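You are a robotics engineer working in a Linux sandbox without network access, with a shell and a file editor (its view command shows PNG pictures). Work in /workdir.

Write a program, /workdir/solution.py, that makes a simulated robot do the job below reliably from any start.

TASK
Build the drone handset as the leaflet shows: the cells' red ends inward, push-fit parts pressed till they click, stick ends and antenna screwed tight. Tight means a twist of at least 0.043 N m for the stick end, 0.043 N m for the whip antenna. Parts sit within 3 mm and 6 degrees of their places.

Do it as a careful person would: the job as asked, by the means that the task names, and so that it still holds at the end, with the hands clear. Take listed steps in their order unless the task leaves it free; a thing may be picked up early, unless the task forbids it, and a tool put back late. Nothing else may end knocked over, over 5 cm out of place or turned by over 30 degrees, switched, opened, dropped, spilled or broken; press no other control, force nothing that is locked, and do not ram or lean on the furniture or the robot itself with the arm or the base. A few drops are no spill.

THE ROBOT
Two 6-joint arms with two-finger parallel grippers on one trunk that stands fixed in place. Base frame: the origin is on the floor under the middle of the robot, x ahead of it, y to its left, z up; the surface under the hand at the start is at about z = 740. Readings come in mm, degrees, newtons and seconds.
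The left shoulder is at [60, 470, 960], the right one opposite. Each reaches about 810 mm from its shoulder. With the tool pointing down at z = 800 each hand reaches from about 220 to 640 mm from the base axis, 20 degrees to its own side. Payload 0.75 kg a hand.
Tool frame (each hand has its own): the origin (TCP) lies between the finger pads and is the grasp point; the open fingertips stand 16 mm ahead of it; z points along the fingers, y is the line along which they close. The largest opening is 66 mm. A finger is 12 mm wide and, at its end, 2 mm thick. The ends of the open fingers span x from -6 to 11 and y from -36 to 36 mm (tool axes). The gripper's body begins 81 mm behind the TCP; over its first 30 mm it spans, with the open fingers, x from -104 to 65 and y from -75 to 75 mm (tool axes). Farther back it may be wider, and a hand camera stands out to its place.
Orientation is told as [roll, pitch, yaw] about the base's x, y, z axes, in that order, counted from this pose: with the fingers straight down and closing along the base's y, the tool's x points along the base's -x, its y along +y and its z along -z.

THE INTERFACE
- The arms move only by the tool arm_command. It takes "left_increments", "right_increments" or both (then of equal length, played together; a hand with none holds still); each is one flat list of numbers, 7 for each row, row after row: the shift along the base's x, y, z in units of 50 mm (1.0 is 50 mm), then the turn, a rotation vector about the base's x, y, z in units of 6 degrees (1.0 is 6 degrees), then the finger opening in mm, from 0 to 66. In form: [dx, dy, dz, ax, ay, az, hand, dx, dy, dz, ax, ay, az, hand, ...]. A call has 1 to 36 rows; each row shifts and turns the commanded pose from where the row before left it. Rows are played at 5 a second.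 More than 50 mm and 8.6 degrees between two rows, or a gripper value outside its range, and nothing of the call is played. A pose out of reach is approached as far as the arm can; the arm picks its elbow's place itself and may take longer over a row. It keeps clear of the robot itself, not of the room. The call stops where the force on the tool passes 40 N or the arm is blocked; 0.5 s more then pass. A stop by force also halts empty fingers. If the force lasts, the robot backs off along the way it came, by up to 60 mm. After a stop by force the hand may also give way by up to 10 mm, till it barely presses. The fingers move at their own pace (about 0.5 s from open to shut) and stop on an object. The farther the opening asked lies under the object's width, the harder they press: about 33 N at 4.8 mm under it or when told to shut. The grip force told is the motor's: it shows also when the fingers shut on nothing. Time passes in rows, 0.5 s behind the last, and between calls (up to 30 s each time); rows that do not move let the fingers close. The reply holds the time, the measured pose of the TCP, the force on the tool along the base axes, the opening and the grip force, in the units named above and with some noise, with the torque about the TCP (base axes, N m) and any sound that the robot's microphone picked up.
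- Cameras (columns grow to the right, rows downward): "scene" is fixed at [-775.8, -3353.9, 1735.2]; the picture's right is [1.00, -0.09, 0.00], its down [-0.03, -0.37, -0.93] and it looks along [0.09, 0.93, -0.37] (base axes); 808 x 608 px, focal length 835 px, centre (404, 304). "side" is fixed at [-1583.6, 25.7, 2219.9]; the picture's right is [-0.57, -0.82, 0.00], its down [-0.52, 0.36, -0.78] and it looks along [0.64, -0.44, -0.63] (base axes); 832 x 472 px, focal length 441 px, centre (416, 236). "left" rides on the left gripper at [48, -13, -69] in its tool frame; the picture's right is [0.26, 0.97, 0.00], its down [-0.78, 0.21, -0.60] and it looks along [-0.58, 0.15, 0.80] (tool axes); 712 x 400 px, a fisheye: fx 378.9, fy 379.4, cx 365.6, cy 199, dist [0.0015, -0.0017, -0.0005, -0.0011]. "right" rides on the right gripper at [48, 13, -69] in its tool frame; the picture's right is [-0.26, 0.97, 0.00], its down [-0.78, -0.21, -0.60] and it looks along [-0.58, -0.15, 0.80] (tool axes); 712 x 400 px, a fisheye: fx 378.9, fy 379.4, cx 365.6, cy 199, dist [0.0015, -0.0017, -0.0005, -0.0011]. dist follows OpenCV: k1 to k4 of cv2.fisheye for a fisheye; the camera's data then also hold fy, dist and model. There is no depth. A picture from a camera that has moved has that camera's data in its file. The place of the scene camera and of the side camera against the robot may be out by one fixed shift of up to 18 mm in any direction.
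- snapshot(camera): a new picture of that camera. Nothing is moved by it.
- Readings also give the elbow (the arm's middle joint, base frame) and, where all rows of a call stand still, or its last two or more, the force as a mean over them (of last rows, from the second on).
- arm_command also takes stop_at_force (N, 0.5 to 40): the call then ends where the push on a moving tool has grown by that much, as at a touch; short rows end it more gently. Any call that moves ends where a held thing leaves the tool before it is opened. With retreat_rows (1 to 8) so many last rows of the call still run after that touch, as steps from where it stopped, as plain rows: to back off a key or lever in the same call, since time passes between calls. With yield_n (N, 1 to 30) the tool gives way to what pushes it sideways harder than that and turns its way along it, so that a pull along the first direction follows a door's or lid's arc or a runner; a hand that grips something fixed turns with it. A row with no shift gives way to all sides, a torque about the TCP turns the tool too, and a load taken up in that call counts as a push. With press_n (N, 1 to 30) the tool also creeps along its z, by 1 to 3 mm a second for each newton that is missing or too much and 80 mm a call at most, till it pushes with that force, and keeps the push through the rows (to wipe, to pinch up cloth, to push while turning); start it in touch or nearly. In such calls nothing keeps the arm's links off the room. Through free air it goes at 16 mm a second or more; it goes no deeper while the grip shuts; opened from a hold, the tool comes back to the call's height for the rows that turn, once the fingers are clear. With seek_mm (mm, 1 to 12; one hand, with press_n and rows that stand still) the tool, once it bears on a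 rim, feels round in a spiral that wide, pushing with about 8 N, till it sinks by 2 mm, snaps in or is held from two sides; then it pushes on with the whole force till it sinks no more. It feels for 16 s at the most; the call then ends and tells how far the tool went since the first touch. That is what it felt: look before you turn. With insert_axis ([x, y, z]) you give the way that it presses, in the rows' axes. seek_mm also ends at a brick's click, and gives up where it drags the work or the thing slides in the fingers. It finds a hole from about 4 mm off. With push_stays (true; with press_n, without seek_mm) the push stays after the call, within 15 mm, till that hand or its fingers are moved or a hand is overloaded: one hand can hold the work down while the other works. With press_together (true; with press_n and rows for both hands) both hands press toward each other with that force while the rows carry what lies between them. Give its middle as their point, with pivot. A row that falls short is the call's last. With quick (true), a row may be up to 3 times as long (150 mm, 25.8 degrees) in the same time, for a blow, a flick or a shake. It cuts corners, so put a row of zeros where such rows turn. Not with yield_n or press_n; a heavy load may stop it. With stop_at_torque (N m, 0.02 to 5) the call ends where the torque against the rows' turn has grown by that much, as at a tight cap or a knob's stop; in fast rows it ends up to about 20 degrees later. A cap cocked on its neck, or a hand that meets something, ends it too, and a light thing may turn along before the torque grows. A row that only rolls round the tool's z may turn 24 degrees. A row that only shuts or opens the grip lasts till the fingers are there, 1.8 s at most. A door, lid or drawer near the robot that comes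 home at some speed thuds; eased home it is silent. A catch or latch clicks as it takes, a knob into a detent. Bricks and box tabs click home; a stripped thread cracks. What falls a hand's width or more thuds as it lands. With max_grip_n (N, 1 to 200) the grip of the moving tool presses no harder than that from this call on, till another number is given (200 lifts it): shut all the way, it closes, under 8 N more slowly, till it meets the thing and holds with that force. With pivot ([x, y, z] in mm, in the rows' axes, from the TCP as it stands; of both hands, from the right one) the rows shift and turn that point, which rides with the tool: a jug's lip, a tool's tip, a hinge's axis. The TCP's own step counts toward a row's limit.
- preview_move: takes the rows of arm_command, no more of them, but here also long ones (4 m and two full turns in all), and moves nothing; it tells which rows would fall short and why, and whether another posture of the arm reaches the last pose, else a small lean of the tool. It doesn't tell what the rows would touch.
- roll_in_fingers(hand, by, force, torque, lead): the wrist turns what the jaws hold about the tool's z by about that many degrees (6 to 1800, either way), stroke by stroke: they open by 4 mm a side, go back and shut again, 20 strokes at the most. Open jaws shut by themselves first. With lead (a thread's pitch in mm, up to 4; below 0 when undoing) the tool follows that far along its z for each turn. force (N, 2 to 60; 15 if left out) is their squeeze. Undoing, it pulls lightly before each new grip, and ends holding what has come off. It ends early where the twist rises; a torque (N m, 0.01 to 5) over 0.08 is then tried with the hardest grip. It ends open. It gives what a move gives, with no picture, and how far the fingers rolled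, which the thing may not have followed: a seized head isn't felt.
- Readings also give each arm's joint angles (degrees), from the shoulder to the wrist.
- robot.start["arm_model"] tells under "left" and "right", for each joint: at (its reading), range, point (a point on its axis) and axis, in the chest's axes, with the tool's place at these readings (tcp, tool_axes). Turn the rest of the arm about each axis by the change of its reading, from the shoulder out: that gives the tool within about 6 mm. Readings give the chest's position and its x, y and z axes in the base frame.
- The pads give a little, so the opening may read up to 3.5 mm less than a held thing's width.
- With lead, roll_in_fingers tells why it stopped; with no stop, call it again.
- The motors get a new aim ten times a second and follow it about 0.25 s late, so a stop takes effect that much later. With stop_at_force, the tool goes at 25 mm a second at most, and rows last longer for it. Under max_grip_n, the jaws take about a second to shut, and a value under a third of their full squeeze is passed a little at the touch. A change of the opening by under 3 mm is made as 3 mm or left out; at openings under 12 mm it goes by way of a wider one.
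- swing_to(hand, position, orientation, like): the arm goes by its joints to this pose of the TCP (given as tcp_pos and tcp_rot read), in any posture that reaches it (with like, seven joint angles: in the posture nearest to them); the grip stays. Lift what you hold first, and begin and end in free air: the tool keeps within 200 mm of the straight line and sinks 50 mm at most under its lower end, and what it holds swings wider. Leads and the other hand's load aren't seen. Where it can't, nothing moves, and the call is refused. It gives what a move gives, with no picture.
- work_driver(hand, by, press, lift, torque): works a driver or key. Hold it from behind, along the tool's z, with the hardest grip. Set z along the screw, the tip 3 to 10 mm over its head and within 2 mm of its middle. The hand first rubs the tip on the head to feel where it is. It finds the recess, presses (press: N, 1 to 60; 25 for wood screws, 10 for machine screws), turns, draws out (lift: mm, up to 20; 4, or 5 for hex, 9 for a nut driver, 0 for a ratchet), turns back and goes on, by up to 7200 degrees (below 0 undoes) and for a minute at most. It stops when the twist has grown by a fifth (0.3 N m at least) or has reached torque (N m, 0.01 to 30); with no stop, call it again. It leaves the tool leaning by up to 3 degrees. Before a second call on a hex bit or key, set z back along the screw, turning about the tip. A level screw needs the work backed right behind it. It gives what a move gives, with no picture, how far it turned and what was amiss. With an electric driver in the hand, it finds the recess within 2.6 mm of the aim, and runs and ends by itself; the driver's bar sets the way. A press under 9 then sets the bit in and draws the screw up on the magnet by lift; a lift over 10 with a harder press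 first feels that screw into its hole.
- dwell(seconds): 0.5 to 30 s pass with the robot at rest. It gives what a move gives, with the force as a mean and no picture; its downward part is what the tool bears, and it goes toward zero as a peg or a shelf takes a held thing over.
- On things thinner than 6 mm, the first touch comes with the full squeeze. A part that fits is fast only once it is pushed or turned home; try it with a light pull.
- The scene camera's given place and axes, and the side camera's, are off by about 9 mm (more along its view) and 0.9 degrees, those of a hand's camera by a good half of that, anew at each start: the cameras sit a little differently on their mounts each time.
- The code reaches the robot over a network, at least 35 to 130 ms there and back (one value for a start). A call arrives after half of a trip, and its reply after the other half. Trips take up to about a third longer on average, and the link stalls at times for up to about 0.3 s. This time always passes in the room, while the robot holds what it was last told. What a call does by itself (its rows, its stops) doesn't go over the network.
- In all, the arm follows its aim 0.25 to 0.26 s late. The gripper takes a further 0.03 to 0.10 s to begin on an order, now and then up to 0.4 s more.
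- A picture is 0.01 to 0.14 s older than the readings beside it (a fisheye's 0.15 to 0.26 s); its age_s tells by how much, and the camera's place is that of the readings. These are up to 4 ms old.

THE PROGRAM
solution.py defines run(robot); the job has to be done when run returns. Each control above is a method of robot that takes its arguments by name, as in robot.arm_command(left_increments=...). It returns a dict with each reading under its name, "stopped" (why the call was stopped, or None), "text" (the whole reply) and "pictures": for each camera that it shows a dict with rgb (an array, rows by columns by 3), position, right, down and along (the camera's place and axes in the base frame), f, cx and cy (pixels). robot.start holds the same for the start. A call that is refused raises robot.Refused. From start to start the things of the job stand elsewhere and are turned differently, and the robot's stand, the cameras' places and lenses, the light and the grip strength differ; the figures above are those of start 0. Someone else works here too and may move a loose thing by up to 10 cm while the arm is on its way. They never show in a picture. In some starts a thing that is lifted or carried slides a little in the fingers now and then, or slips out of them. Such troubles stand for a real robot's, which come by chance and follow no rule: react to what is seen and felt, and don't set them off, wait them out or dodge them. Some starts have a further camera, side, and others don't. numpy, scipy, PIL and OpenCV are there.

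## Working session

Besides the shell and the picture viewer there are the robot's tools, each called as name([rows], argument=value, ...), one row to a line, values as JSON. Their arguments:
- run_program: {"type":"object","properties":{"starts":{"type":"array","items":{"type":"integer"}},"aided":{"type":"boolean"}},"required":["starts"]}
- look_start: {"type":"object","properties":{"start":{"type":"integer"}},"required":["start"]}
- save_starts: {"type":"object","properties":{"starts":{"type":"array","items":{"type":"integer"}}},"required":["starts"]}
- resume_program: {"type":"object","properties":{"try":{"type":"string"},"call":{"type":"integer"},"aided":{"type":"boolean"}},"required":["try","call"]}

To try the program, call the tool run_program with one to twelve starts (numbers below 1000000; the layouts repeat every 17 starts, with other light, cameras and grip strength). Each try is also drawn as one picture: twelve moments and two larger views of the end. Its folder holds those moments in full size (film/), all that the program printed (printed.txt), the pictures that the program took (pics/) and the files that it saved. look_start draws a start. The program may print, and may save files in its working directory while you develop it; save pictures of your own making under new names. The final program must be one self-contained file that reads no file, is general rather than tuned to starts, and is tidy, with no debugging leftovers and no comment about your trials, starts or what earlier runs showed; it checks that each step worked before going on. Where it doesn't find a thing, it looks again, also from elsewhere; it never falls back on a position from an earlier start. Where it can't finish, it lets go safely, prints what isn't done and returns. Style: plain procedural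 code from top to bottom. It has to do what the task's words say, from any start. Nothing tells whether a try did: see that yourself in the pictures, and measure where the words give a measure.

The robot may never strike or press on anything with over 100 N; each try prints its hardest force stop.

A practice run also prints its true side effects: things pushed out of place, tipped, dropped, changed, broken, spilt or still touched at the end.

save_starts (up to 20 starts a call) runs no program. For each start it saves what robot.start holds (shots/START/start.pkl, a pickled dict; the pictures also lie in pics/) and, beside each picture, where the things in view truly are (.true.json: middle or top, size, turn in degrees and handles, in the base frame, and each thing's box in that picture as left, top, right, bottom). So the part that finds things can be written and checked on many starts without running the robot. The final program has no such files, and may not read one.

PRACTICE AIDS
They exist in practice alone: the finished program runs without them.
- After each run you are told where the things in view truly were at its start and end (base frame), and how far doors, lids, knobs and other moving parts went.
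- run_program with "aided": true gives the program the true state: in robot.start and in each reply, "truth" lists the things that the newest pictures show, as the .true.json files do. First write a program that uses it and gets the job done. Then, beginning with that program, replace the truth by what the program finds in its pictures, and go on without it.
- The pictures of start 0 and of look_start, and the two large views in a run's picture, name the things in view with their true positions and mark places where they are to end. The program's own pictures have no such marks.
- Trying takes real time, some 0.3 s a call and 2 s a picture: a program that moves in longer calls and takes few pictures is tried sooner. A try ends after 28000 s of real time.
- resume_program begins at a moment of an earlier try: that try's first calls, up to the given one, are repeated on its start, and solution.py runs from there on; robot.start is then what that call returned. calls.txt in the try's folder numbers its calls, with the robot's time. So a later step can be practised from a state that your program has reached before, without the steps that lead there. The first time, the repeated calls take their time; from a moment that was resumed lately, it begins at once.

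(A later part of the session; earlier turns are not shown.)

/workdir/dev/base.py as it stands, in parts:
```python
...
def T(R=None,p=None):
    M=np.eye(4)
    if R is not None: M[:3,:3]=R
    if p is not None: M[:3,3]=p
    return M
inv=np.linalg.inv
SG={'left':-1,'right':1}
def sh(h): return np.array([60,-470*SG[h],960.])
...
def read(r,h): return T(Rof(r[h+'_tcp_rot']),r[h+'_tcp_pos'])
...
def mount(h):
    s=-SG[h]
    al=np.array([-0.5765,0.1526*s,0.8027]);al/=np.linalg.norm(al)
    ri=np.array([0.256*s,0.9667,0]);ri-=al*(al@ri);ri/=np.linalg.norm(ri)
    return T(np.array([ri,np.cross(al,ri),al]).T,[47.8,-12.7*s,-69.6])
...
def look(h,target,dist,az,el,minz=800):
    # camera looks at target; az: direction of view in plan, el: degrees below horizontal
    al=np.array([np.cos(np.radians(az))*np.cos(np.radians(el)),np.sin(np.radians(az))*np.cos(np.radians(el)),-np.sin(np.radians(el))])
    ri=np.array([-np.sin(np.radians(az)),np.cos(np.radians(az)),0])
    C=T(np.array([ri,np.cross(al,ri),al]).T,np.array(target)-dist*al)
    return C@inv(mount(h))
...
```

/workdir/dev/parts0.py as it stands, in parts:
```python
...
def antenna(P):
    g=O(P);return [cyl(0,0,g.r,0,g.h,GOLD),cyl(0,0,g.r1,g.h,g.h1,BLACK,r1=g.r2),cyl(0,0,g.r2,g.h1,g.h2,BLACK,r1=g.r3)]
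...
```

View /workdir/v/a.png

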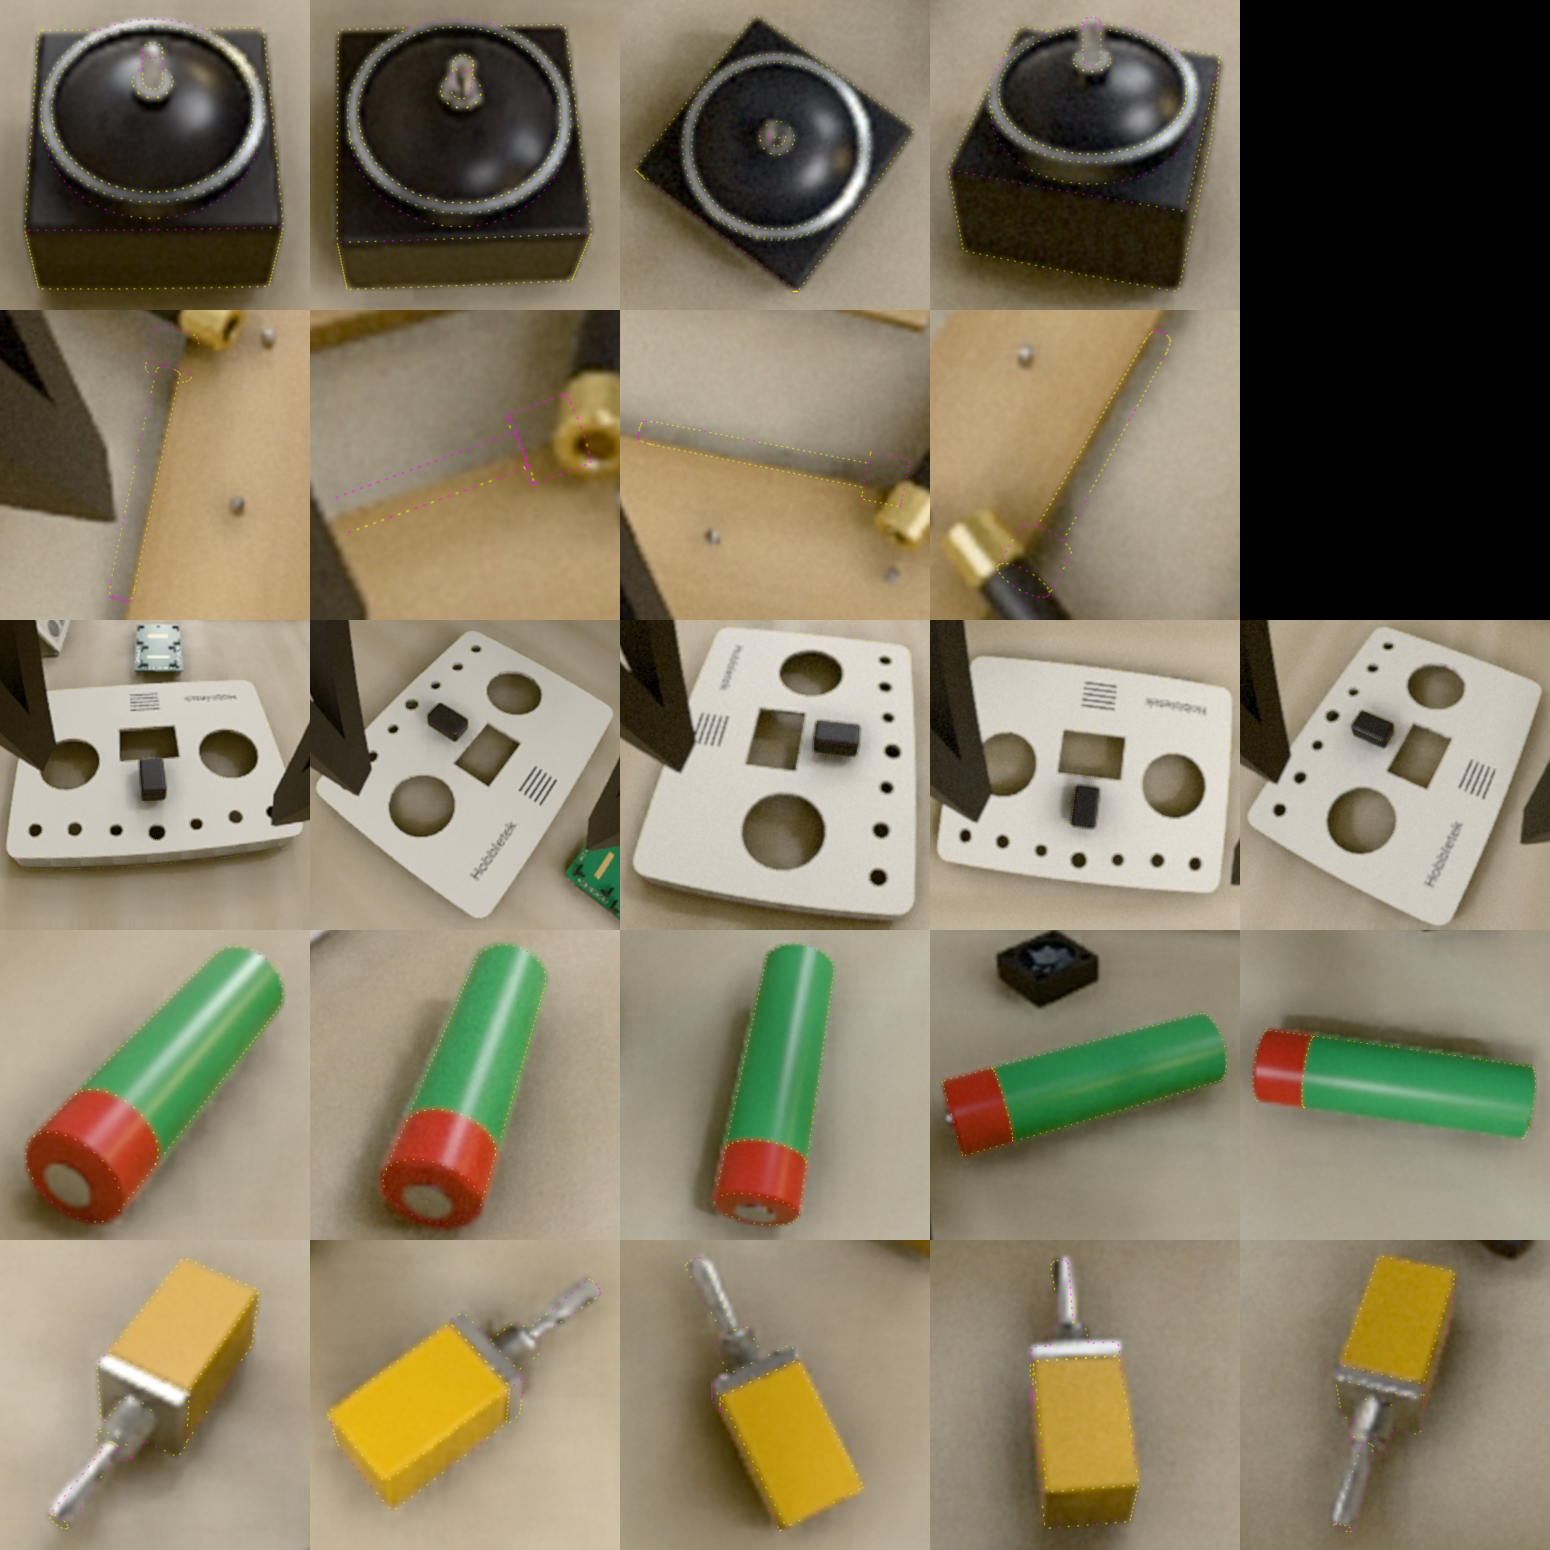

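```bash
cd /workdir; cat > dev/truth.py <<'E'
import json,glob,numpy as np
def truth(s):
    out={}
    for f in glob.glob(f'/workdir/shots/{s%17}/pics/*.true.json'):
        for t in json.load(open(f))['things']: out[(t['name'],tuple(t['centre']))]=t
    return list(out.values())
E
python3 - <<'E'
import sys;sys.path.insert(0,'dev')
from base import *
from truth import truth
for s in range(17):
    o=[];Tt=truth(s)
    for t in Tt:
        c=np.array(t['centre']);n=t['name']
        if 'back' in n or 'rest' in n: continue
        best=[]
        for h in SG:
            d=c-sh(h);r=np.hypot(*d[:2]);az=np.degrees(np.arctan2(d[1],d[0]))
            per=180 if n in('round cell','toggle switch','stick end','main board','handset front shell') else 90
            off=abs((az-t['yaw']-(90 if n in('main board','handset front shell') else 0)+per/2)%per-per/2) if n not in('trim knob','round speaker','whip antenna') else 0
            reach=max(np.sqrt((596+(0))**2-(200*np.sin(np.radians(a))*np.sin(np.radians(off)))**2-(200*np.cos(np.radians(a))-210)**2)+200*np.sin(np.radians(a))*np.cos(np.radians(off)) for a in range(0,51,5))
            best.append((round(reach-r),round(r),round(off),h[0]))
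        b=max(best)
        if b[0]<25: o.append(f"{n.split()[-1]}@{c[0]:.0f},{c[1]:.0f} r{b[1]} off{b[2]} m{b[0]}{b[3]}")
    sh_=[t['centre'][:2] for t in Tt if 'back' in t['name']]
    print(s,len(Tt),sh_,o)
ims=[]
for s in range(16):
    st=pickle.load(open(f'shots/{s}/start.pkl','rb'));ims.append(cv2.resize(st['pictures']['left' if s%2 else 'right']['rgb'][::-1,::-1,::-1],(392,220),interpolation=cv2.INTER_AREA))
cv2.imwrite('v/a.png',np.vstack([np.hstack(ims[i:i+4]) for i in range(0,16,4)]))
E
```

```text
0 16 [] []
1 16 [] ['switch@652,-38 r733 off12 m6r', 'switch@642,55 r784 off10 m-43r']
2 16 [] []
3 16 [] ['end@594,-33 r734 off10 m7l', 'switch@564,86 r750 off4 m-7r', 'switch@680,-276 r650 off76 m-37r']
4 16 [] ['gimbal@622,26 r716 off44 m-26l']
5 16 [] ['cell@629,-75 r693 off50 m-16r', 'cell@599,76 r668 off57 m-8l']
6 16 [] ['switch@640,-254 r619 off88 m-23r']
7 16 [] ['end@655,151 r675 off46 m11l', 'end@622,-61 r773 off33 m-60l', 'switch@551,-131 r597 off78 m12r']
8 16 [] ['cell@650,112 r690 off59 m-36l', 'switch@667,-160 r682 off88 m-85r']
9 16 [] ['switch@645,-188 r649 off54 m17r']
10 16 [] ['fan@640,-46 r718 off24 m9r']
11 16 [] ['end@635,-40 r769 off23 m-40l']
12 16 [] ['cell@604,9 r713 off29 m6l', 'switch@595,217 r592 off83 m9l', 'switch@614,137 r646 off56 m16l']
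13 16 [] []
14 16 [] ['cell@676,-279 r645 off75 m-31r', 'module@638,70 r703 off35 m6l']
15 16 [] []
16 16 [] ['switch@644,-140 r671 off84 m-72r']
```

View /workdir/v/a.png

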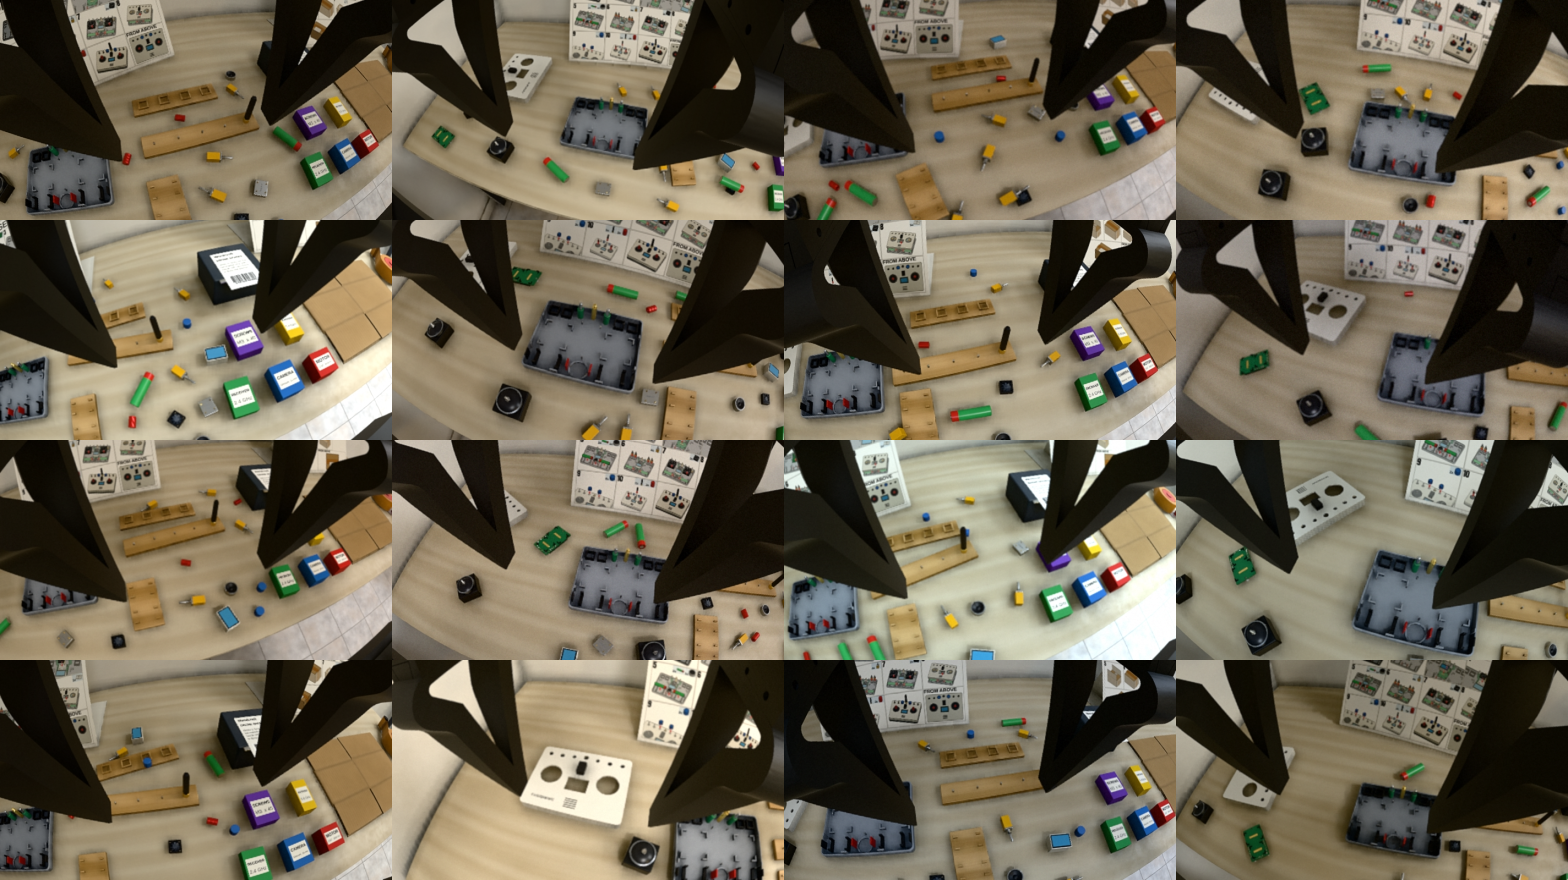

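```bash
mkdir -p /workdir/src; cd /workdir/src; cat > 10_geometry.py <<'E'
"""Builds the drone handset.

Both arms are calibrated against the back shell, and the table is surveyed with the hand cameras. Every thing is
located by fitting the edges of a solid model to the pictures. The left arm fits all parts from straight above; parts
that it cannot take that way are first carried over or stood up. Lengths are in mm, angles in degrees, and poses are
4 x 4 matrices in the base frame unless their name says otherwise.
"""
import itertools
from types import SimpleNamespace as Record

import cv2
import numpy as np
from numpy.linalg import inv, norm
from scipy.optimize import least_squares
from scipy.spatial.transform import Rotation

HANDS = ("left", "right")
SIDE = {"left": 1, "right": -1}
X, Y, Z = np.eye(3)

arms = {}
world = Record()


class Trouble(Exception):
    """A step did not work out."""


# ---------------------------------------------------------------- frames

def turn(vector):
    """Rotation matrix of a rotation vector."""
    return Rotation.from_rotvec(vector, degrees=True).as_matrix()


def frame(place=(0, 0, 0), rotation=(0, 0, 0)):
    """Pose from a place and a rotation vector or matrix."""
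    pose = np.eye(4)
    pose[:3, :3] = turn(rotation) if np.ndim(rotation) == 1 else rotation
    pose[:3, 3] = place
    return pose


def twist(six):
    """Pose from a rotation vector followed by a shift."""
    return frame(six[3:], six[:3])


def untwist(pose):
    return np.r_[Rotation.from_matrix(pose[:3, :3]).as_rotvec(degrees=True), pose[:3, 3]]


def apply(pose, points):
    return np.asarray(points) @ pose[:3, :3].T + pose[:3, 3]


def shifted(pose, shift):
    return frame(pose[:3, 3] + shift, pose[:3, :3])


def unit(vector):
    return vector / (norm(vector, axis=-1, keepdims=True) + 1e-12)


def heading(vector):
    return np.degrees(np.arctan2(vector[1], vector[0]))


def angle(a, b):
    return np.degrees(np.arccos(np.clip(unit(a) @ unit(b), -1, 1)))


def spread(rotation, shift):
    """Information matrix of a pose that is known to within these deviations, in its own axes."""
    return np.diag(1.0 / np.r_[np.broadcast_to(rotation, 3), np.broadcast_to(shift, 3)] ** 2)


# ---------------------------------------------------------------- kinematics

UPPER_ARM, FOREARM, WRIST = np.array([60.0, 0, 300]), 300.0, 199.8
JOINT_LOW = np.array([-100, -100, 26, -115, 12, -165])
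JOINT_HIGH = np.array([100, 68, 160, 115, 120, 165])
FRICTION = np.array([0.22, 0.7, 0.42, 0.12, 0.1, 0.3])
TOOL_DOWN = np.diag([-1.0, 1, -1])


def shoulder(hand):
    return np.array([60, 470 * SIDE[hand], 960.0])


def forward(hand, joints):
    """Tool pose at these angles of waist, shoulder, elbow, forearm roll, wrist pitch and wrist roll."""
    r = turn(np.array([Z, Y, Y, Z, Y, Z]) * joints[:, None])
    upper = r[0] @ r[1]
    fore = upper @ r[2]
    tool = fore @ r[3] @ r[4] @ r[5]
    return frame(shoulder(hand) + upper @ UPPER_ARM + FOREARM * fore[:, 2] + WRIST * tool[:, 2], tool)


def inverse(hand, pose):
    """Joint angles for one tool pose or a stack of them; a pose too far away gives a straight elbow."""
    wrist = pose[..., :3, 3] - WRIST * pose[..., :3, 2] - shoulder(hand)
    upper, crook = norm(UPPER_ARM), np.arctan2(UPPER_ARM[0], UPPER_ARM[2])
    waist = np.arctan2(wrist[..., 1], wrist[..., 0])
    bend = np.arccos(np.clip(((wrist ** 2).sum(-1) - upper ** 2 - FOREARM ** 2) / (2 * upper * FOREARM), -1, 1))
    lean = (np.arctan2(norm(wrist[..., :2], axis=-1), wrist[..., 2])
            - np.arctan2(FOREARM * np.sin(bend), upper + FOREARM * np.cos(bend)))
    fore = turn(np.degrees(waist)[..., None] * Z) @ turn(np.degrees(lean + bend)[..., None] * Y)
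    rest = np.swapaxes(fore, -1, -2) @ pose[..., :3, :3]
    return np.degrees(np.stack([waist, lean - crook, bend + crook, np.arctan2(rest[..., 1, 2], rest[..., 0, 2]),
                                np.arccos(np.clip(rest[..., 2, 2], -1, 1)),
                                np.arctan2(rest[..., 2, 1], -rest[..., 2, 0])], -1))


def reachable(hand, pose, margin=0):
    joints = inverse(hand, pose) - arms[hand].offsets
    return ((joints > JOINT_LOW + margin) & (joints < JOINT_HIGH - margin)).all(-1)


def sag(joints):
    """How far gravity draws each joint beyond its command."""
    upper, fore = np.sin(np.radians([joints[1] + 11.3, joints[1] + joints[2]]))
    return np.array([0, 1.2 * upper + 0.45 * fore, 0.6 * fore, 0, 0, 0])


def read_joints(hand):
    rotation = Rotation.from_euler("xyz", world.reading[hand + "_tcp_rot"], degrees=True).as_matrix() @ TOOL_DOWN
    return inverse(hand, frame(world.reading[hand + "_tcp_pos"], rotation))


def tool_pose(hand):
    """Where the tool truly is."""
    return forward(hand, read_joints(hand) + arms[hand].offsets)


def finger_gap(hand):
    return world.reading[hand + "_finger_gap"]


E
cat > 20_models.py <<'E'
# ---------------------------------------------------------------- solid models

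TABLE = (0.62, 0.57, 0.46)
BLACK, CHARCOAL, GREY, WHITE = (0.12, 0.11, 0.1), (0.3, 0.32, 0.35), (0.38, 0.39, 0.42), (0.85, 0.84, 0.8)
STEEL, GOLD, YELLOW, RED = (0.55, 0.54, 0.51), (0.72, 0.58, 0.22), (0.8, 0.58, 0.05), (0.65, 0.08, 0.06)
GREEN, BLUE, SKY, HOLE = (0.08, 0.45, 0.22), (0.08, 0.28, 0.58), (0.2, 0.5, 0.65), (0.25, 0.22, 0.15)
FLOOR = 6.5


def loft(low, top, colour, round_=False, edges=True):
    """Convex solid between two polygons, as its face planes and its edges with the faces that meet there."""
    low, top = np.array(low, float), np.array(top, float)
    count = len(low)
    k, following = np.arange(count), np.roll(np.arange(count), -1)
    middle = (low.mean(0) + top.mean(0)) / 2
    caps = [np.cross(ring - middle, ring[following] - middle).sum(0) for ring in (low, top)]
    normals = unit(np.vstack([np.cross(low[following] - top, top[following] - low)] + caps))
    anchors = np.vstack([low, low[0], top[0]])
    normals *= np.sign(((anchors - middle) * normals).sum(1))[:, None]
    return Record(normals=normals, levels=(normals * anchors).sum(1), middle=middle, colour=colour, edges=edges,
                  radius=norm(np.vstack([low, top]) - middle, axis=1).max(),
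                  starts=np.vstack([low, top, low]), ends=np.vstack([low[following], top[following], top]),
                  faces=np.c_[np.r_[k, k, k], np.r_[0 * k + count, 0 * k + count + 1, (k - 1) % count]],
                  smooth=np.r_[np.zeros(2 * count, bool), np.full(count, round_)])


def prism(polygon, z0, z1, colour, **kind):
    return loft([(*p, z0) for p in polygon], [(*p, z1) for p in polygon], colour, **kind)


def box(x, y, width, depth, z0, z1, colour, **kind):
    corners = np.array([[-1, -1], [1, -1], [1, 1], [-1, 1]]) * [width / 2, depth / 2] + [x, y]
    return prism(corners, z0, z1, colour, **kind)


def circle(degrees):
    return np.c_[np.cos(np.radians(degrees)), np.sin(np.radians(degrees))]


def rod(x, y, radius, z0, z1, colour, top_radius=None, edges=True):
    count = 12 if radius < 4 else 24 if radius < 10 else 40
    ring = circle(np.arange(count) * 360 / count) * (1.5 - np.cos(np.pi / count) / 2)
    return loft([(*p, z0) for p in ring * radius + [x, y]], [(*p, z1) for p in ring * (top_radius or radius) + [x, y]],
                colour, True, edges)


def curved_wall(x, y, inner, outer, z0, z1, colour, degrees):
    ring = circle(degrees)
    return [prism(np.array([a * inner, a * outer, b * outer, b * inner]) + [x, y], z0, z1, colour, round_=True)
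            for a, b in zip(ring, ring[1:])]


def quadrants(x, y):
    return [(x, y), (-x, y), (-x, -y), (x, -y)]


def plate(width, depth, radius, z0, z1, colour):
    corners = [corner + radius * circle(90 * k + np.arange(0, 91, 30))
               for k, corner in enumerate(quadrants(width / 2 - radius, depth / 2 - radius))]
    return prism(np.vstack(corners), z0, z1, colour, round_=True)


def brackets(x, y, half_width, half_depth, wall, leg, z0, z1, colour):
    solids = []
    for a, b in quadrants(1, 1):
        solids += [box(x + a * (half_width + wall / 2), y + b * (half_depth + wall - leg / 2), wall, leg, z0, z1, colour),
                   box(x + a * (half_width + wall - leg / 2), y + b * (half_depth + wall / 2), leg, wall, z0, z1, colour)]
    return solids


def moved(solids, pose):
    result = []
    for solid in solids:
        copy = Record(**vars(solid))
        copy.starts, copy.ends, copy.middle = (apply(pose, p) for p in (solid.starts, solid.ends, solid.middle))
        copy.normals = solid.normals @ pose[:3, :3].T
        copy.levels = solid.levels + copy.normals @ pose[:3, 3]
        result.append(copy)
    return result


def make_model(solids, step=1.5):
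    """Solids together with evenly spaced points on their edges."""
    drawn = [solid for solid in solids if solid.edges]
    starts, ends, smooth = (np.concatenate([getattr(s, key) for s in drawn]) for key in ("starts", "ends", "smooth"))
    normals = np.concatenate([solid.normals[solid.faces] for solid in drawn])
    lengths = norm(ends - starts, axis=1)
    counts = np.maximum(1, np.round(lengths / step)).astype(int)
    edge = np.repeat(np.arange(len(counts)), counts)
    share = (np.arange(len(edge)) - np.repeat(np.cumsum(counts) - counts, counts) + 0.5) / counts[edge]
    return Record(solids=solids, points=starts[edge] + (ends - starts)[edge] * share[:, None], smooth=smooth[edge],
                  tangents=unit(ends - starts)[edge], normals=normals[edge], lengths=(lengths / counts)[edge])


def finger_solids(gap):
    """The two wedge-shaped fingers, in the tool frame."""
    solids = []
    for side in (-1, 1):
        for z0, z1, edges in ((15, -38, True), (-38, -72, False)):
            back = np.array([15 - z0, 15 - z1, 15 - z1, 15 - z0])
            x = np.array([-1.1, -1.1, 9.1, 9.1]) + back * [-0.355, -0.355, 0.195, 0.195]
            inner = gap / 2 + 0.1 * back
            solids.append(loft(np.c_[x, side * inner, 15 - back],
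                               np.c_[x, side * (inner + 1.25 + 0.36 * back), 15 - back], BLACK, edges=edges))
        hub = rod(22, 54, 9.5, side * (gap / 2 + 6), side * (gap / 2 + 24), BLACK, edges=False)
        solids += moved([hub, box(12, 70, 34, 24, side * (gap / 2 + 6), side * (gap / 2 + 30), BLACK, edges=False)],
                        frame(rotation=-90 * X))
    return solids


def back_shell_solids():
    """The back shell: origin on the table under its middle, x along its long side, y toward the antenna."""
    solids = [box(0, 0, 180, 136, 0, FLOOR, (0.33, 0.34, 0.37), edges=False)]
    for k, corner in enumerate(quadrants(84.5, 62.7)):
        solids += curved_wall(*corner, 4.9, 7, 4.5, 18.1, GREY, 90 * k + np.arange(0, 91, 30))
    for s in (-1, 1):
        solids += [box(0, s * 68.65, 169, 2.1, 4.5, 18.1, GREY), box(s * 90.45, 0, 2.1, 125.4, 4.5, 18.1, GREY),
                   rod(s * 24, 54, 5.4, FLOOR, 30.5, GREEN), rod(s * 24, 54, 2.85, 30.5, 45.1, STEEL),
                   box(s * 18.6, -48, 2.2, 13.7, FLOOR, 25.4, RED), box(s * 87.4, -48, 2, 13.7, FLOOR, 25.4, BLACK),
                   rod(s * 17, 39, 1.25, FLOOR, 14.1, STEEL)]
        solids += brackets(s * 55, 3, 23.6, 23.6, 2.2, 11, FLOOR, 13.4, GREY)
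        solids += [box(s * x, -48, 5.7, 19.1, FLOOR, 11.6, BLACK) for x in (34, 72)]
        for t in (-1, 1):
            solids += [box(s * 36, t * 65.3, 11.8, 2.3, FLOOR, 23.3, GREY),
                       box(s * 87.3, t * 30, 2.3, 5.8, FLOOR, 23.3, GREY)]
            solids += [box(s * x, -48 + t * 10.85, 5.7, 2.6, FLOOR, 20.7, BLACK) for x in (34, 72)]
            for x in (49, 74):
                solids += [box(s * x + t * 8.5, 52, 1.8, 18.8, FLOOR, 15.2, BLACK),
                           box(s * x, 52 + t * 8.5, 18.8, 1.8, FLOOR, 15.2, BLACK)]
    solids += [rod(0, 57, 4.2, FLOOR, 38.8, GOLD), rod(0, 57, 3, 38.8, 45.6, GOLD), rod(0, -28, 1.25, FLOOR, 14.1, STEEL)]
    return solids + curved_wall(0, -50, 13.8, 16.2, FLOOR, 10.5, GREY, np.arange(0, 361, 22.5))


def front_shell_solids():
    holes = [(0, 57, 4.85)] + [(s * x, y, radius) for s in (-1, 1)
                               for x, y, radius in ((55, 3, 21), (74, 52, 4.25), (49, 52, 4.25), (24, 54, 3.65))]
    return ([plate(184, 140, 8.3, 0, 20, WHITE), box(0, 24, 14.4, 24, 20, 31.6, BLACK),
             box(0, -10, 40.1, 28.2, 20, 20.05, HOLE)] + [rod(*hole, 20, 20.05, HOLE) for hole in holes])


def board_solids():
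    return ([plate(43.9, 75.9, 2.2, 6.9, 8.1, GREEN), box(0, 1, 41, 56, 0, 6.9, BLACK),
             rod(0, -34, 1.75, 8.1, 8.15, BLACK)] + [box(0, y, 20.2, 4.4, 8.1, 8.3, GOLD) for y in (-16, 18.8)]
            + brackets(0, 18.8, 14.6, 12.6, 1.5, 6.4, 8.1, 11.4, BLACK)
            + brackets(0, -16, 19.55, 13.55, 1.5, 6.4, 8.1, 11.4, BLACK))


SOLIDS = {
    "back shell": back_shell_solids(),
    "front shell": front_shell_solids(),
    "main board": board_solids(),
    "display": [box(0, 0, 38, 26.1, 0, 21.2, WHITE), box(0, 0, 35.5, 23.6, 21.2, 21.3, BLACK),
                box(0, 0, 32.2, 19.3, 21.2, 21.4, SKY)],
    "radio module": [box(0, 0, 28, 24, 0, 10, STEEL)] + [rod(*p, 1, 10, 13.6, GOLD) for p in quadrants(8.1, 8.1)],
    "fan": [box(0, 0, 22.9, 22.9, 0, 8, (0.16, 0.16, 0.16)), rod(0, 0, 4.1, 8, 8.1, CHARCOAL)],
    "cell": moved([rod(0, 0, 8.8, -32.4, 20.5, (0.15, 0.6, 0.28)), rod(0, 0, 8.8, 20.5, 32.3, RED)],
                  frame((0, 0, 9), 90 * Y)),
    "speaker": [rod(0, 0, 13, 0, 10.9, STEEL), rod(0, 0, 11.4, 10.9, 11, BLACK)],
    "switch": [box(0, 0, 13.7, 13.7, 0, 22.6, YELLOW), box(0, 0, 14, 14, 22.6, 25.3, STEEL),
               rod(0, 0, 3.1, 25.3, 32.3, STEEL), rod(0, 0, 1.2, 32.3, 47.5, STEEL, 1.8)],
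    "gimbal": [box(0, 0, 45.8, 45.8, 0, 24, BLACK), rod(0, 0, 20.5, 24, 29.7, BLACK, edges=False),
               rod(0, 0, 20.6, 29.5, 29.8, STEEL), rod(0, 0, 18.6, 29.8, 29.9, BLACK),
               rod(0, 0, 16, 29.9, 35, BLACK, 6, edges=False), rod(0, 0, 3.6, 35, 37, STEEL),
               rod(0, 0, 2.2, 37, 46.5, STEEL)],
    "knob": [rod(0, 0, 8.5, 0, 14.6, BLUE)],
    "stick end": [rod(0, 0, 6.4, 0, 19.9, RED)],
    "antenna": [rod(0, 0, 6.4, 0, 11, GOLD), rod(0, 0, 5, 11, 69, BLACK, 4), rod(0, 0, 4, 69, 72, BLACK, 2.5)],
}
MODELS = {kind: make_model(solids, 2.5 if "shell" in kind else 1.2) for kind, solids in SOLIDS.items()}


E
cat > 30_vision.py <<'E'
# ---------------------------------------------------------------- pictures

WIDTH, HEIGHT = 712, 400


def project(points):
    """Pixels of points given in a hand camera's frame."""
    radius = np.hypot(points[..., 0], points[..., 1]) + 1e-9
    theta = np.arctan2(radius, points[..., 2])
    stretch = theta * np.polyval(world.lens.bend, theta * theta) / radius
    return points[..., :2] * stretch[..., None] * world.lens.focal + world.lens.centre


def rays(pixels):
    """Unit directions of pixels in a hand camera's frame."""
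    plane = (pixels - world.lens.centre) / world.lens.focal
    theta = radius = norm(plane, axis=-1) + 1e-9
    for _ in range(3):
        theta = radius / np.polyval(world.lens.bend, theta * theta)
    return np.concatenate([plane * (np.sin(theta) / radius)[..., None], np.cos(theta)[..., None]], -1)


def sample(image, pixels):
    """Values of an image at a two-dimensional array of pixels."""
    return cv2.remap(image, pixels.astype(np.float32), None, cv2.INTER_CUBIC, borderMode=cv2.BORDER_REPLICATE)


def silhouette(solids, in_camera, grow=0):
    """Mask of the pixels that these solids cover."""
    mask = np.zeros((HEIGHT, WIDTH), np.uint8)
    for solid in solids:
        points = np.concatenate([solid.starts + (solid.ends - solid.starts) * share for share in (0, 0.25, 0.5, 0.75)])
        pixels = project(apply(in_camera, points)).round().astype(np.int32)
        cv2.fillConvexPoly(mask, cv2.convexHull(pixels), 1)
    return cv2.dilate(mask, np.ones((2 * grow + 1, 2 * grow + 1))) > 0


def camera_pose(view):
    arm = arms[view.hand]
    return forward(view.hand, view.joints + arm.offsets) @ arm.mount


def take_view(hand):
    """A picture from a hand camera, with its colours scaled so that the table always looks the same."""
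    arm = arms[hand]
    rgb = world.robot.snapshot(camera=hand)["pictures"][hand]["rgb"]
    view = Record(hand=hand, joints=read_joints(hand), gap=finger_gap(hand))
    view.free = ~silhouette(finger_solids(view.gap), inv(arm.mount), 5)
    image = cv2.GaussianBlur(np.asarray(rgb, np.float32) / 255, (0, 0), 0.6)
    colours = image[::4, ::4][view.free[::4, ::4]] + 0.01
    tints = np.log(colours[:, [0, 2]] / colours[:, [1]])
    bright = colours[:, 1] > 0.6 * np.percentile(colours[:, 1], 75)
    if arm.table_colour is None:
        arm.table_colour = np.median(colours[bright], axis=0)
    alike = bright & (norm(tints - np.log(arm.table_colour[[0, 2]] / arm.table_colour[1]), axis=1) < 0.09)
    table = np.median(colours[alike], axis=0) if alike.mean() > 0.15 else arm.table_colour
    view.image = image * (TABLE / table).astype(np.float32)
    return view


# ---------------------------------------------------------------- fitting models to pictures

def cast(solids, origin, directions):
    """For each ray: the distance to the first solid hit, its index (-1 for none) and the normal there."""
    distance = np.full(len(directions), np.inf)
    which, normal = np.full(len(directions), -1), np.zeros((len(directions), 3))
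    for k, solid in enumerate(solids):
        toward = solid.middle - origin
        outside = toward @ toward - solid.radius ** 2
        near = np.nonzero(directions @ toward > np.sqrt(outside))[0] if outside > 0 else np.arange(len(directions))
        if not len(near):
            continue
        slope = directions[near] @ solid.normals.T
        depth = (solid.levels - solid.normals @ origin) / np.where(np.abs(slope) < 1e-9, 1e-9, slope)
        entering = np.where(slope < -1e-9, depth, -np.inf)
        entry, leave = entering.max(1), np.where(slope < -1e-9, np.inf, depth).min(1)
        hit = (entry < leave) & (entry > 0) & (entry < distance[near] + 1e-6)
        distance[near[hit]], which[near[hit]] = entry[hit], k
        normal[near[hit]] = solid.normals[entering.argmax(1)[hit]]
    return distance, which, normal


def outline(view, model, in_camera, others=(), hidden=None):
    """The edge points of a model that should show in a view, with their directions and expected colour steps.

    Other solids, given in the model's frame, hide edges and lend their colours; edges inside `hidden` are left out.
    """
    origin = inv(in_camera)[:3, 3]
    facing = np.einsum("nij,nj->ni", model.normals, origin - model.points) > 0
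    index = np.nonzero(np.where(model.smooth, facing[:, 0] != facing[:, 1], facing.any(1)))[0]
    points = apply(in_camera, model.points[index])
    pixels = project(points)
    keep = (points[:, 2] > 5) & ((pixels > 4) & (pixels < [WIDTH - 5, HEIGHT - 5])).all(1)
    keep[keep] = ~(~view.free if hidden is None else hidden)[tuple(pixels[keep].round().astype(int).T[::-1])]
    index, points, pixels = index[keep], points[keep], pixels[keep]
    along = (project(points + 0.01 * model.tangents[index] @ in_camera[:3, :3].T) - pixels) / 0.01
    across = unit(along[:, ::-1] * [-1, 1])
    solids = list(model.solids) + list(others)
    probes = np.vstack([pixels + step * across for step in (-0.05, 0.05, -1.2, 1.2)])
    distance, which, normal = cast(solids, origin, rays(probes) @ in_camera[:3, :3])
    light = 0.5 + 0.5 * np.clip(normal @ (camera_pose(view) @ in_camera)[2, :3], -0.3, 1)
    colour = np.array([s.colour for s in solids] + [TABLE])[which] * np.where(which < 0, 1, light)[:, None]
    colour, excess = colour.reshape(4, -1, 3), distance.reshape(4, -1)[:2] - norm(points, axis=1)
    steps = colour[3] - colour[2]
    keep = ((np.abs(excess) < 1).any(0) & (excess.min(0) > -1)
            & (np.abs(colour[1] - colour[0]).max(1) > 0.04) & (np.abs(steps).max(1) > 0.04))
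    shiny = np.array([s.colour == STEEL for s in solids] + [False])[which].reshape(4, -1)[2:].any(0)
    contrast = norm(steps, axis=1)
    weights = np.minimum(norm(along, axis=1) * model.lengths[index], 8) / 4 * np.minimum(1, 0.3 + contrast / 0.3)
    return Record(points=model.points[index][keep], across=across[keep], weights=weights[keep], contrast=contrast[keep],
                  steps=unit(steps)[keep], either_way=(shiny & (contrast < 0.3))[keep])


def edge_candidates(view, edges, in_camera, reach):
    """Up to four likely positions of each edge point along its normal, and their strengths."""
    pixels = project(apply(in_camera, edges.points))
    along = edges.across[:, ::-1] * [1, -1]
    ticks = np.arange(-reach - 1.5, reach + 1.6, 0.5)
    line = pixels[:, None] + ticks[:, None] * edges.across[:, None]
    profile = sum(sample(view.image, line + k * along[:, None]) for k in (-1.3, 0, 1.3)) / 3
    slope = (profile[:, 4:] - profile[:, :-4]) / 2
    size = norm(slope, axis=2)
    matching = np.maximum((slope * edges.steps[:, None]).sum(2), 0) ** 2 / (size + 1e-6)
    response = np.where(edges.either_way[:, None], size, matching)
    before, here, after = response[:, :-2], response[:, 1:-1], response[:, 2:]
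    peaks = np.where((here > before) & (here >= after), here, 0)
    best = np.argsort(-peaks, axis=1)[:, :4]
    before, here, after, peaks = (np.take_along_axis(v, best, 1) for v in (before, here, after, peaks))
    offsets = ticks[3:-3][best] + 0.25 * (before - after) / np.minimum(before - 2 * here + after, -1e-9)
    strengths = peaks ** 2 / (peaks ** 2 + (0.012 + 0.03 * edges.contrast[:, None]) ** 2)
    return (pixels * edges.across).sum(1)[:, None] + np.where(peaks > 0, offsets, 0), strengths


def fit(view, model, in_camera, prior, reaches=(8, 4, 2.5), expected=None, **scene):
    """Moves a model, held to its expected pose by the prior, till its edges lie on those of the picture."""
    expected = in_camera if expected is None else expected
    result = Record(in_camera=in_camera, score=0, length=0, information=np.zeros((6, 6)))
    for reach in reaches:
        edges = outline(view, model, in_camera, **scene)
        if len(edges.points) < 8:
            return Record(in_camera=in_camera, score=0, length=0, information=np.zeros((6, 6)))
        positions, strengths = edge_candidates(view, edges, in_camera, reach)
        for blur in np.geomspace(max(reach / 2, 0.9), 0.9, 8 if reach > 5 else 4):
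            points = apply(in_camera, edges.points)
            here, *nudged = ((project(points + d) * edges.across).sum(1) for d in [0, *0.01 * in_camera[:3, :3].T])
            slopes = (np.array(nudged) - here).T / 0.01
            slopes = np.c_[np.radians(np.cross(edges.points, slopes)), slopes]
            misses = positions - here[:, None]
            votes = strengths * np.exp(-misses ** 2 / (2 * blur ** 2))
            trust = edges.weights / (votes.sum(1) + 0.25) / (0.5 + blur) ** 2 / 2
            information = (slopes.T * trust * votes.sum(1)) @ slopes
            pull = slopes.T @ (trust * (votes * misses).sum(1)) - prior @ untwist(inv(expected) @ in_camera)
            in_camera = in_camera @ twist(np.linalg.solve(information + prior, pull))
        result = Record(in_camera=in_camera, score=np.average(votes.max(1), weights=edges.weights),
                        length=edges.weights.sum(), information=information)
    return result


def scan(view, model, poses, span, blur, axes=None, **scene):
    """Slides a model, at each of these poses in the camera, over the table; gives (match, pose), best first."""
    smooth = cv2.GaussianBlur(view.image, (0, 0), blur)
    gradient = np.stack([cv2.Sobel(smooth, -1, 1, 0), cv2.Sobel(smooth, -1, 0, 1)]) / 8
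    gradient /= np.sqrt((gradient ** 2).sum((0, 3), keepdims=True) + (0.025 / blur) ** 2)
    axes = camera_pose(view)[:2, :3] if axes is None else axes
    found = []
    for pose in poses:
        edges = outline(view, model, pose, **scene)
        if len(edges.points) < 8:
            continue
        some = slice(None, None, max(1, len(edges.points) // 200))
        points = apply(pose, edges.points[some])
        step = blur * norm(points.mean(0)) / world.lens.focal[0]
        ticks = np.arange(-np.ceil(span / step), np.ceil(span / step) + 1) * step
        shifts = np.array(list(itertools.product(ticks, ticks))) @ axes
        pixels = project(points[:, None] + shifts).astype(np.float32)
        slope = sum(cv2.remap(gradient[k], pixels, None, cv2.INTER_LINEAR) * edges.across[some, k, None, None]
                    for k in (0, 1))
        response = np.einsum("nkc,nc->nk", slope, edges.steps[some])
        response = np.where(response > 0, 1, -0.3) * response ** 2
        response = np.where(edges.either_way[some, None], 0.6 * (slope ** 2).sum(2), response)
        match = np.average(response, axis=0, weights=edges.weights[some]).astype(np.float32)
        peaks = np.nonzero(match >= cv2.dilate(match.reshape(len(ticks), -1), np.ones((3, 3))).ravel())[0]
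        found += [(match[k], shifted(pose, shifts[k])) for k in peaks[np.argsort(-match[peaks])[:2]]]
    return sorted(found, key=lambda entry: -entry[0])


def search(view, model, poses, span, prior, blur=2.0, tries=3, reaches=(7, 4, 2.5), axes=None, **scene):
    """The best fit among the most promising places that a scan finds."""
    starts = [pose for _, pose in scan(view, model, poses, span, blur, axes, **scene)[:tries]] or poses[:1]
    return max((fit(view, model, pose, prior, reaches, **scene) for pose in starts), key=lambda found: found.score)


def fuse(pose, prior, sightings, doubt):
    """Joins sightings (pose, information) into one pose; `doubt` is the information of each camera's own pose."""
    total, pull = prior.copy(), np.zeros(6)
    for seen, information in sightings:
        information = information @ inv(information + doubt) @ doubt
        total += information
        pull += information @ untwist(inv(pose) @ seen)
    return pose @ twist(np.linalg.solve(total, pull))


E
cat > 40_motion.py <<'E'
# ---------------------------------------------------------------- moving

OPEN = 66.0
CLEAR_HEIGHT = 140


def send(hand, rows, **options):
    increments = [float(value) for row in rows for value in row]
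    world.reading = world.robot.arm_command(**{hand + "_increments": increments}, **options)
    return world.reading


def slacken(hand):
    """Brings the remembered command back into the band that friction allows around the measured joints."""
    joints = read_joints(hand)
    rest = joints - sag(joints)
    arms[hand].aim = np.clip(arms[hand].aim, rest - 1.2 * FRICTION, rest + 1.2 * FRICTION)


def drive(hand, aims, speed=35.0, pause=1, free=True, **options):
    """Takes the joint command through these aims, the tool on straight lines; tells whether it got there."""
    arm = arms[hand]
    rows = []
    for aim in aims:
        shift = forward(hand, aim)[:3, 3] - forward(hand, arm.aim)[:3, 3]
        change = np.abs(aim - arm.aim)
        count = int(max(norm(shift) / speed, change.max() / 6) + 1)
        while True:
            poses = [forward(hand, joints) for joints in np.linspace(arm.aim, aim, count + 1)]
            turns = [untwist(b @ inv(a))[:3] for a, b in zip(poses, poses[1:])]
            if norm(turns, axis=1).max() < 8:
                break
            count += 1
        rows += [[*shift / count / 50, *step / 6, arm.gap] for step in turns]
        arm.aim = aim
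    rows += [[0] * 6 + [arm.gap]] * pause
    stopped = None
    for first in range(0, len(rows), 36):
        stopped = send(hand, rows[first:first + 36], **options)["stopped"]
        if stopped:
            break
    if free or stopped:
        slacken(hand)
    return not stopped


def aim_for(hand, pose, coming_from):
    """The joint command that brings the tool to rest at a pose, given the joint angles that it comes from."""
    joints = inverse(hand, pose) - arms[hand].offsets
    return joints - sag(joints) + FRICTION * np.clip((joints - coming_from) / 0.3, -1, 1)


def move(hand, *poses, gap=None, **options):
    """Moves the tool through these poses on straight lines."""
    arm = arms[hand]
    if gap is not None:
        arm.gap = float(np.clip(gap, 0, OPEN))
    origins = [read_joints(hand)] + [inverse(hand, pose) - arm.offsets for pose in poses]
    return drive(hand, [aim_for(hand, pose, origin) for pose, origin in zip(poses, origins)], **options)


def nudge(hand, pose, tip=15):
    """A small move to a pose; what friction would keep the big joints from doing, the wrist does for them."""
    arm = arms[hand]
    joints = read_joints(hand)
    lead = np.clip(arm.aim - joints + sag(joints), -FRICTION, FRICTION)
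    step = inverse(hand, pose) - arm.offsets - joints
    hold = (np.abs(step) < [0.25, 0.2, 0.3, 0, 0, 0]) & ((step * lead < 0.5 * np.abs(step) * FRICTION) | [1, 0, 1, 0, 0, 0]).astype(bool)
    step[hold] = 0

    def miss(change):
        six = untwist(inv(pose @ frame(tip * Z)) @ forward(hand, joints + arm.offsets + change) @ frame(tip * Z))
        return six[2:5]

    slopes = np.array([miss(step + 0.01 * np.eye(6)[k]) - miss(step) for k in (3, 4, 5)]).T / 0.01
    step[3:] -= np.linalg.solve(slopes, miss(step))
    step[np.abs(step) < [0, 0, 0, 0.015, 0.015, 0.12]] = 0
    return drive(hand, [arm.aim + step + np.abs(np.sign(step)) * (FRICTION * np.sign(step) - lead)], speed=10)


def settle(hand, pose, within=0.4, tip=15):
    """Nudges the tool till its tip is at its place, sideways; gives the distance left."""
    for attempt in range(6):
        miss = untwist(inv(pose @ frame(tip * Z)) @ tool_pose(hand) @ frame(tip * Z))
        if attempt == 5 or (norm(miss[3:5]) < within and abs(miss[5]) < 1.5 and abs(miss[2]) < 2 * within):
            return norm(miss[3:5])
        nudge(hand, pose, tip)


def raised(hand, pose):
    """A pose above this one that is clear of everything on the table, drawn back if it would be out of reach."""
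    above = shifted(pose, max(0, world.table + CLEAR_HEIGHT - pose[2, 3]) * Z)
    inward = unit((shoulder(hand) - pose[:3, 3]) * [1, 1, 0])
    for back in range(0, 100, 5):
        if reachable(hand, shifted(above, back * inward)):
            return shifted(above, back * inward)
    return above


def parking(hand):
    return frame((290, 450 * SIDE[hand], world.table + 250), TOOL_DOWN)


def travel(hand, pose, gap=None, speed=35.0):
    """Goes to a pose by way of the clear height, after the other arm has got out of the way."""
    for other in HANDS:
        if other != hand and norm(tool_pose(other)[:3, 3] - parking(other)[:3, 3]) > 60:
            move(other, raised(other, tool_pose(other)), parking(other), pause=0)
    if not move(hand, raised(hand, tool_pose(hand)), raised(hand, pose), pose, gap=gap, speed=speed):
        raise Trouble("the arm was stopped on its way")


def looking(hand, target, distance, azimuth, elevation):
    """The tool pose whose camera looks at a point from that far, in that direction, that steeply downward."""
    camera = frame(target, azimuth * Z) @ frame(rotation=(90 + elevation) * Y) @ frame(-distance * Z, 90 * Z)
    return camera @ inv(arms[hand].mount)


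E
cat > 50_calibration.py <<'E'
# ---------------------------------------------------------------- calibration

def begin(robot):
    """Sets up the records of the two arms and the world from the first readings."""
    picture = robot.start["pictures"]["left"]
    world.robot, world.reading, world.table = robot, robot.start, 740.0
    world.lens = Record(focal=np.array([picture["f"], picture["fy"]]), centre=np.array([picture["cx"], picture["cy"]]),
                        bend=np.r_[np.asarray(picture["dist"])[::-1], 1])
    for hand in HANDS:
        picture, joints = robot.start["pictures"][hand], read_joints(hand)
        camera = frame(picture["position"], np.array([picture[key] for key in ("right", "down", "along")]).T)
        camera = twist(untwist(camera))
        arms[hand] = Record(offsets=np.zeros(6), mount=inv(forward(hand, joints)) @ camera, table_colour=None,
                            aim=joints - sag(joints), gap=OPEN)


def find_mount(hand):
    """Finds where the camera sits on the gripper, from the outlines of the fingers at two openings."""
    arm = arms[hand]
    nominal, nothing, sightings = inv(arm.mount), np.zeros((HEIGHT, WIDTH), bool), []
    prior = spread(0.5, 6)
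    for gap in (OPEN, 24):
        move(hand, gap=gap, pause=4)
        view = take_view(hand)
        model = make_model(finger_solids(view.gap))
        starts = [inv(arm.mount)] if sightings else [shifted(nominal, depth * Z) for depth in range(-12, 13, 3)]
        found = search(view, model, starts, 2 if sightings else 12, prior, 3, 5, (10, 6, 4, 2.5), np.eye(3)[:2],
                       hidden=nothing)
        if found.score < 0.5:
            raise Trouble("the fingers were not recognised in the picture")
        sightings.append((found.in_camera, found.information))
        arm.mount = inv(fuse(nominal, prior, sightings, spread(0.05, 0.05)))
    arm.finger_mount = arm.mount
    arm.gap = OPEN


def adjust(sightings):
    """Finds the joint offsets, camera mounts, table height and shell pose that explain the sightings best."""
    shell, mounts = world.shell, {hand: arms[hand].finger_mount for hand in HANDS}
    scale = np.r_[np.tile([1.5, 0.8, 0.8, 3, 1.5, 3, 0.15, 0.15, 0.15, 0.25, 0.25, 0.4], 2), 20, 50, 50, 3]

    def unpack(values):
        values = values * scale
        for hand, own in zip(HANDS, values[:24].reshape(2, 12)):
            arms[hand].offsets, arms[hand].mount = own[:6], twist(own[6:]) @ mounts[hand]
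        world.table = 740 + values[27]
        world.shell = frame((*shell[:2, 3] + values[25:27], world.table), turn(values[24] * Z) @ shell[:3, :3])

    def misses(values):
        unpack(values)
        return np.concatenate([values] + [untwist(inv(camera_pose(view) @ found.in_camera) @ world.shell) @ weight
                                          for view, found, weight in sightings])

    unpack(least_squares(misses, np.zeros(28), loss="soft_l1", f_scale=2, max_nfev=12).x)


def sight_shell(view, span, turns):
    """Looks for the bare back shell near where it is expected; gives a sighting for `adjust`, or None."""
    model, camera = MODELS["back shell"], camera_pose(view)
    poses = [inv(camera) @ world.shell @ frame(rotation=degrees * Z) for degrees in turns]
    found = search(view, model, poses, span, spread(4, 15), 3 if span > 10 else 2, 4 if span > 10 else 1, (12, 7, 4))
    found = fit(view, model, found.in_camera, spread(10, 30), (3, 2.5))
    if found.score < 0.42 or found.length < 150:
        return None
    return view, found, np.linalg.cholesky(inv(inv(found.information) + inv(spread(0.12, 0.4))))


def calibrate(hand, sightings):
    """Looks at the back shell in many postures, and adjusts the calibration after each."""
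    count = 0
    for distance, swing, elevation, roll in ((300, 0, 55, 0), (260, -35, 50, 15), (230, 40, 45, -15), (210, 0, 30, 0),
                                             (200, 0, 80, 0), (220, -80, 55, -15), (220, 80, 55, 15), (230, 130, 65, 0),
                                             (230, -130, 65, 0), (300, 20, 35, 25), (300, -20, 70, -25)):
        target = world.shell[:3, 3] + 10 * Z
        pose = looking(hand, target, distance, heading(target - shoulder(hand)) + swing, elevation)
        pose = pose @ frame(arms[hand].mount[:3, 3], roll * arms[hand].mount[:3, 2]) @ frame(-arms[hand].mount[:3, 3])
        if not reachable(hand, pose, 3) or pose[2, 3] < world.table + (150 if count < 2 else 105):
            continue
        move(hand, pose) if count else travel(hand, pose)
        sighting = sight_shell(take_view(hand), 40 if count < 3 else 10, (-4, 0, 4) if count < 3 else (0,))
        if sighting:
            count += 1
            sightings.append(sighting)
            adjust(sightings)
    if count < 4:
        raise Trouble("the back shell was not seen well enough to calibrate the %s arm" % hand)


E
python3 - <<'E'
import sys;sys.path.insert(0,'/workdir/dev')
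from base import *
for d,az,el in ((100,30,50),):
    print(look('left',[0,0,0],d,az,el)@mount('left'))
from scipy.spatial.transform import Rotation
exec(open('/workdir/src/10_geometry.py').read())
print(frame([0,0,0],az*Z)@frame(rotation=(90+el)*Y)@frame(-d*Z,90*Z))
st=pickle.load(open('/workdir/shots/3/start.pkl','rb'));p=st['pictures']['left'];print({k:(np.array(v).tolist() if k!='rgb' else v.shape) for k,v in p.items()})
E
```

```text
[[ -0.5    0.66   0.56 -55.67]
 [  0.87   0.38   0.32 -32.14]
 [  0.     0.64  -0.77  76.6 ]
 [  0.     0.     0.     1.  ]]
[[ -0.5    0.66   0.56 -55.67]
 [  0.87   0.38   0.32 -32.14]
 [ -0.     0.64  -0.77  76.6 ]
 [  0.     0.     0.     1.  ]]
{'position': [286.9, 102.2, 1081.0], 'right': [-0.2495, 0.9681, 0.0233], 'down': [0.7858, 0.1884, 0.5891], 'along': [0.5659, 0.1652, -0.8077], 'f': 378.9, 'cx': 365.6, 'cy': 199.0, 'fy': 379.4, 'dist': [0.0015, -0.0017, -0.0005, -0.0011], 'model': 'fisheye', 'age_s': 0.187, 'rgb': (400, 712, 3)}
```

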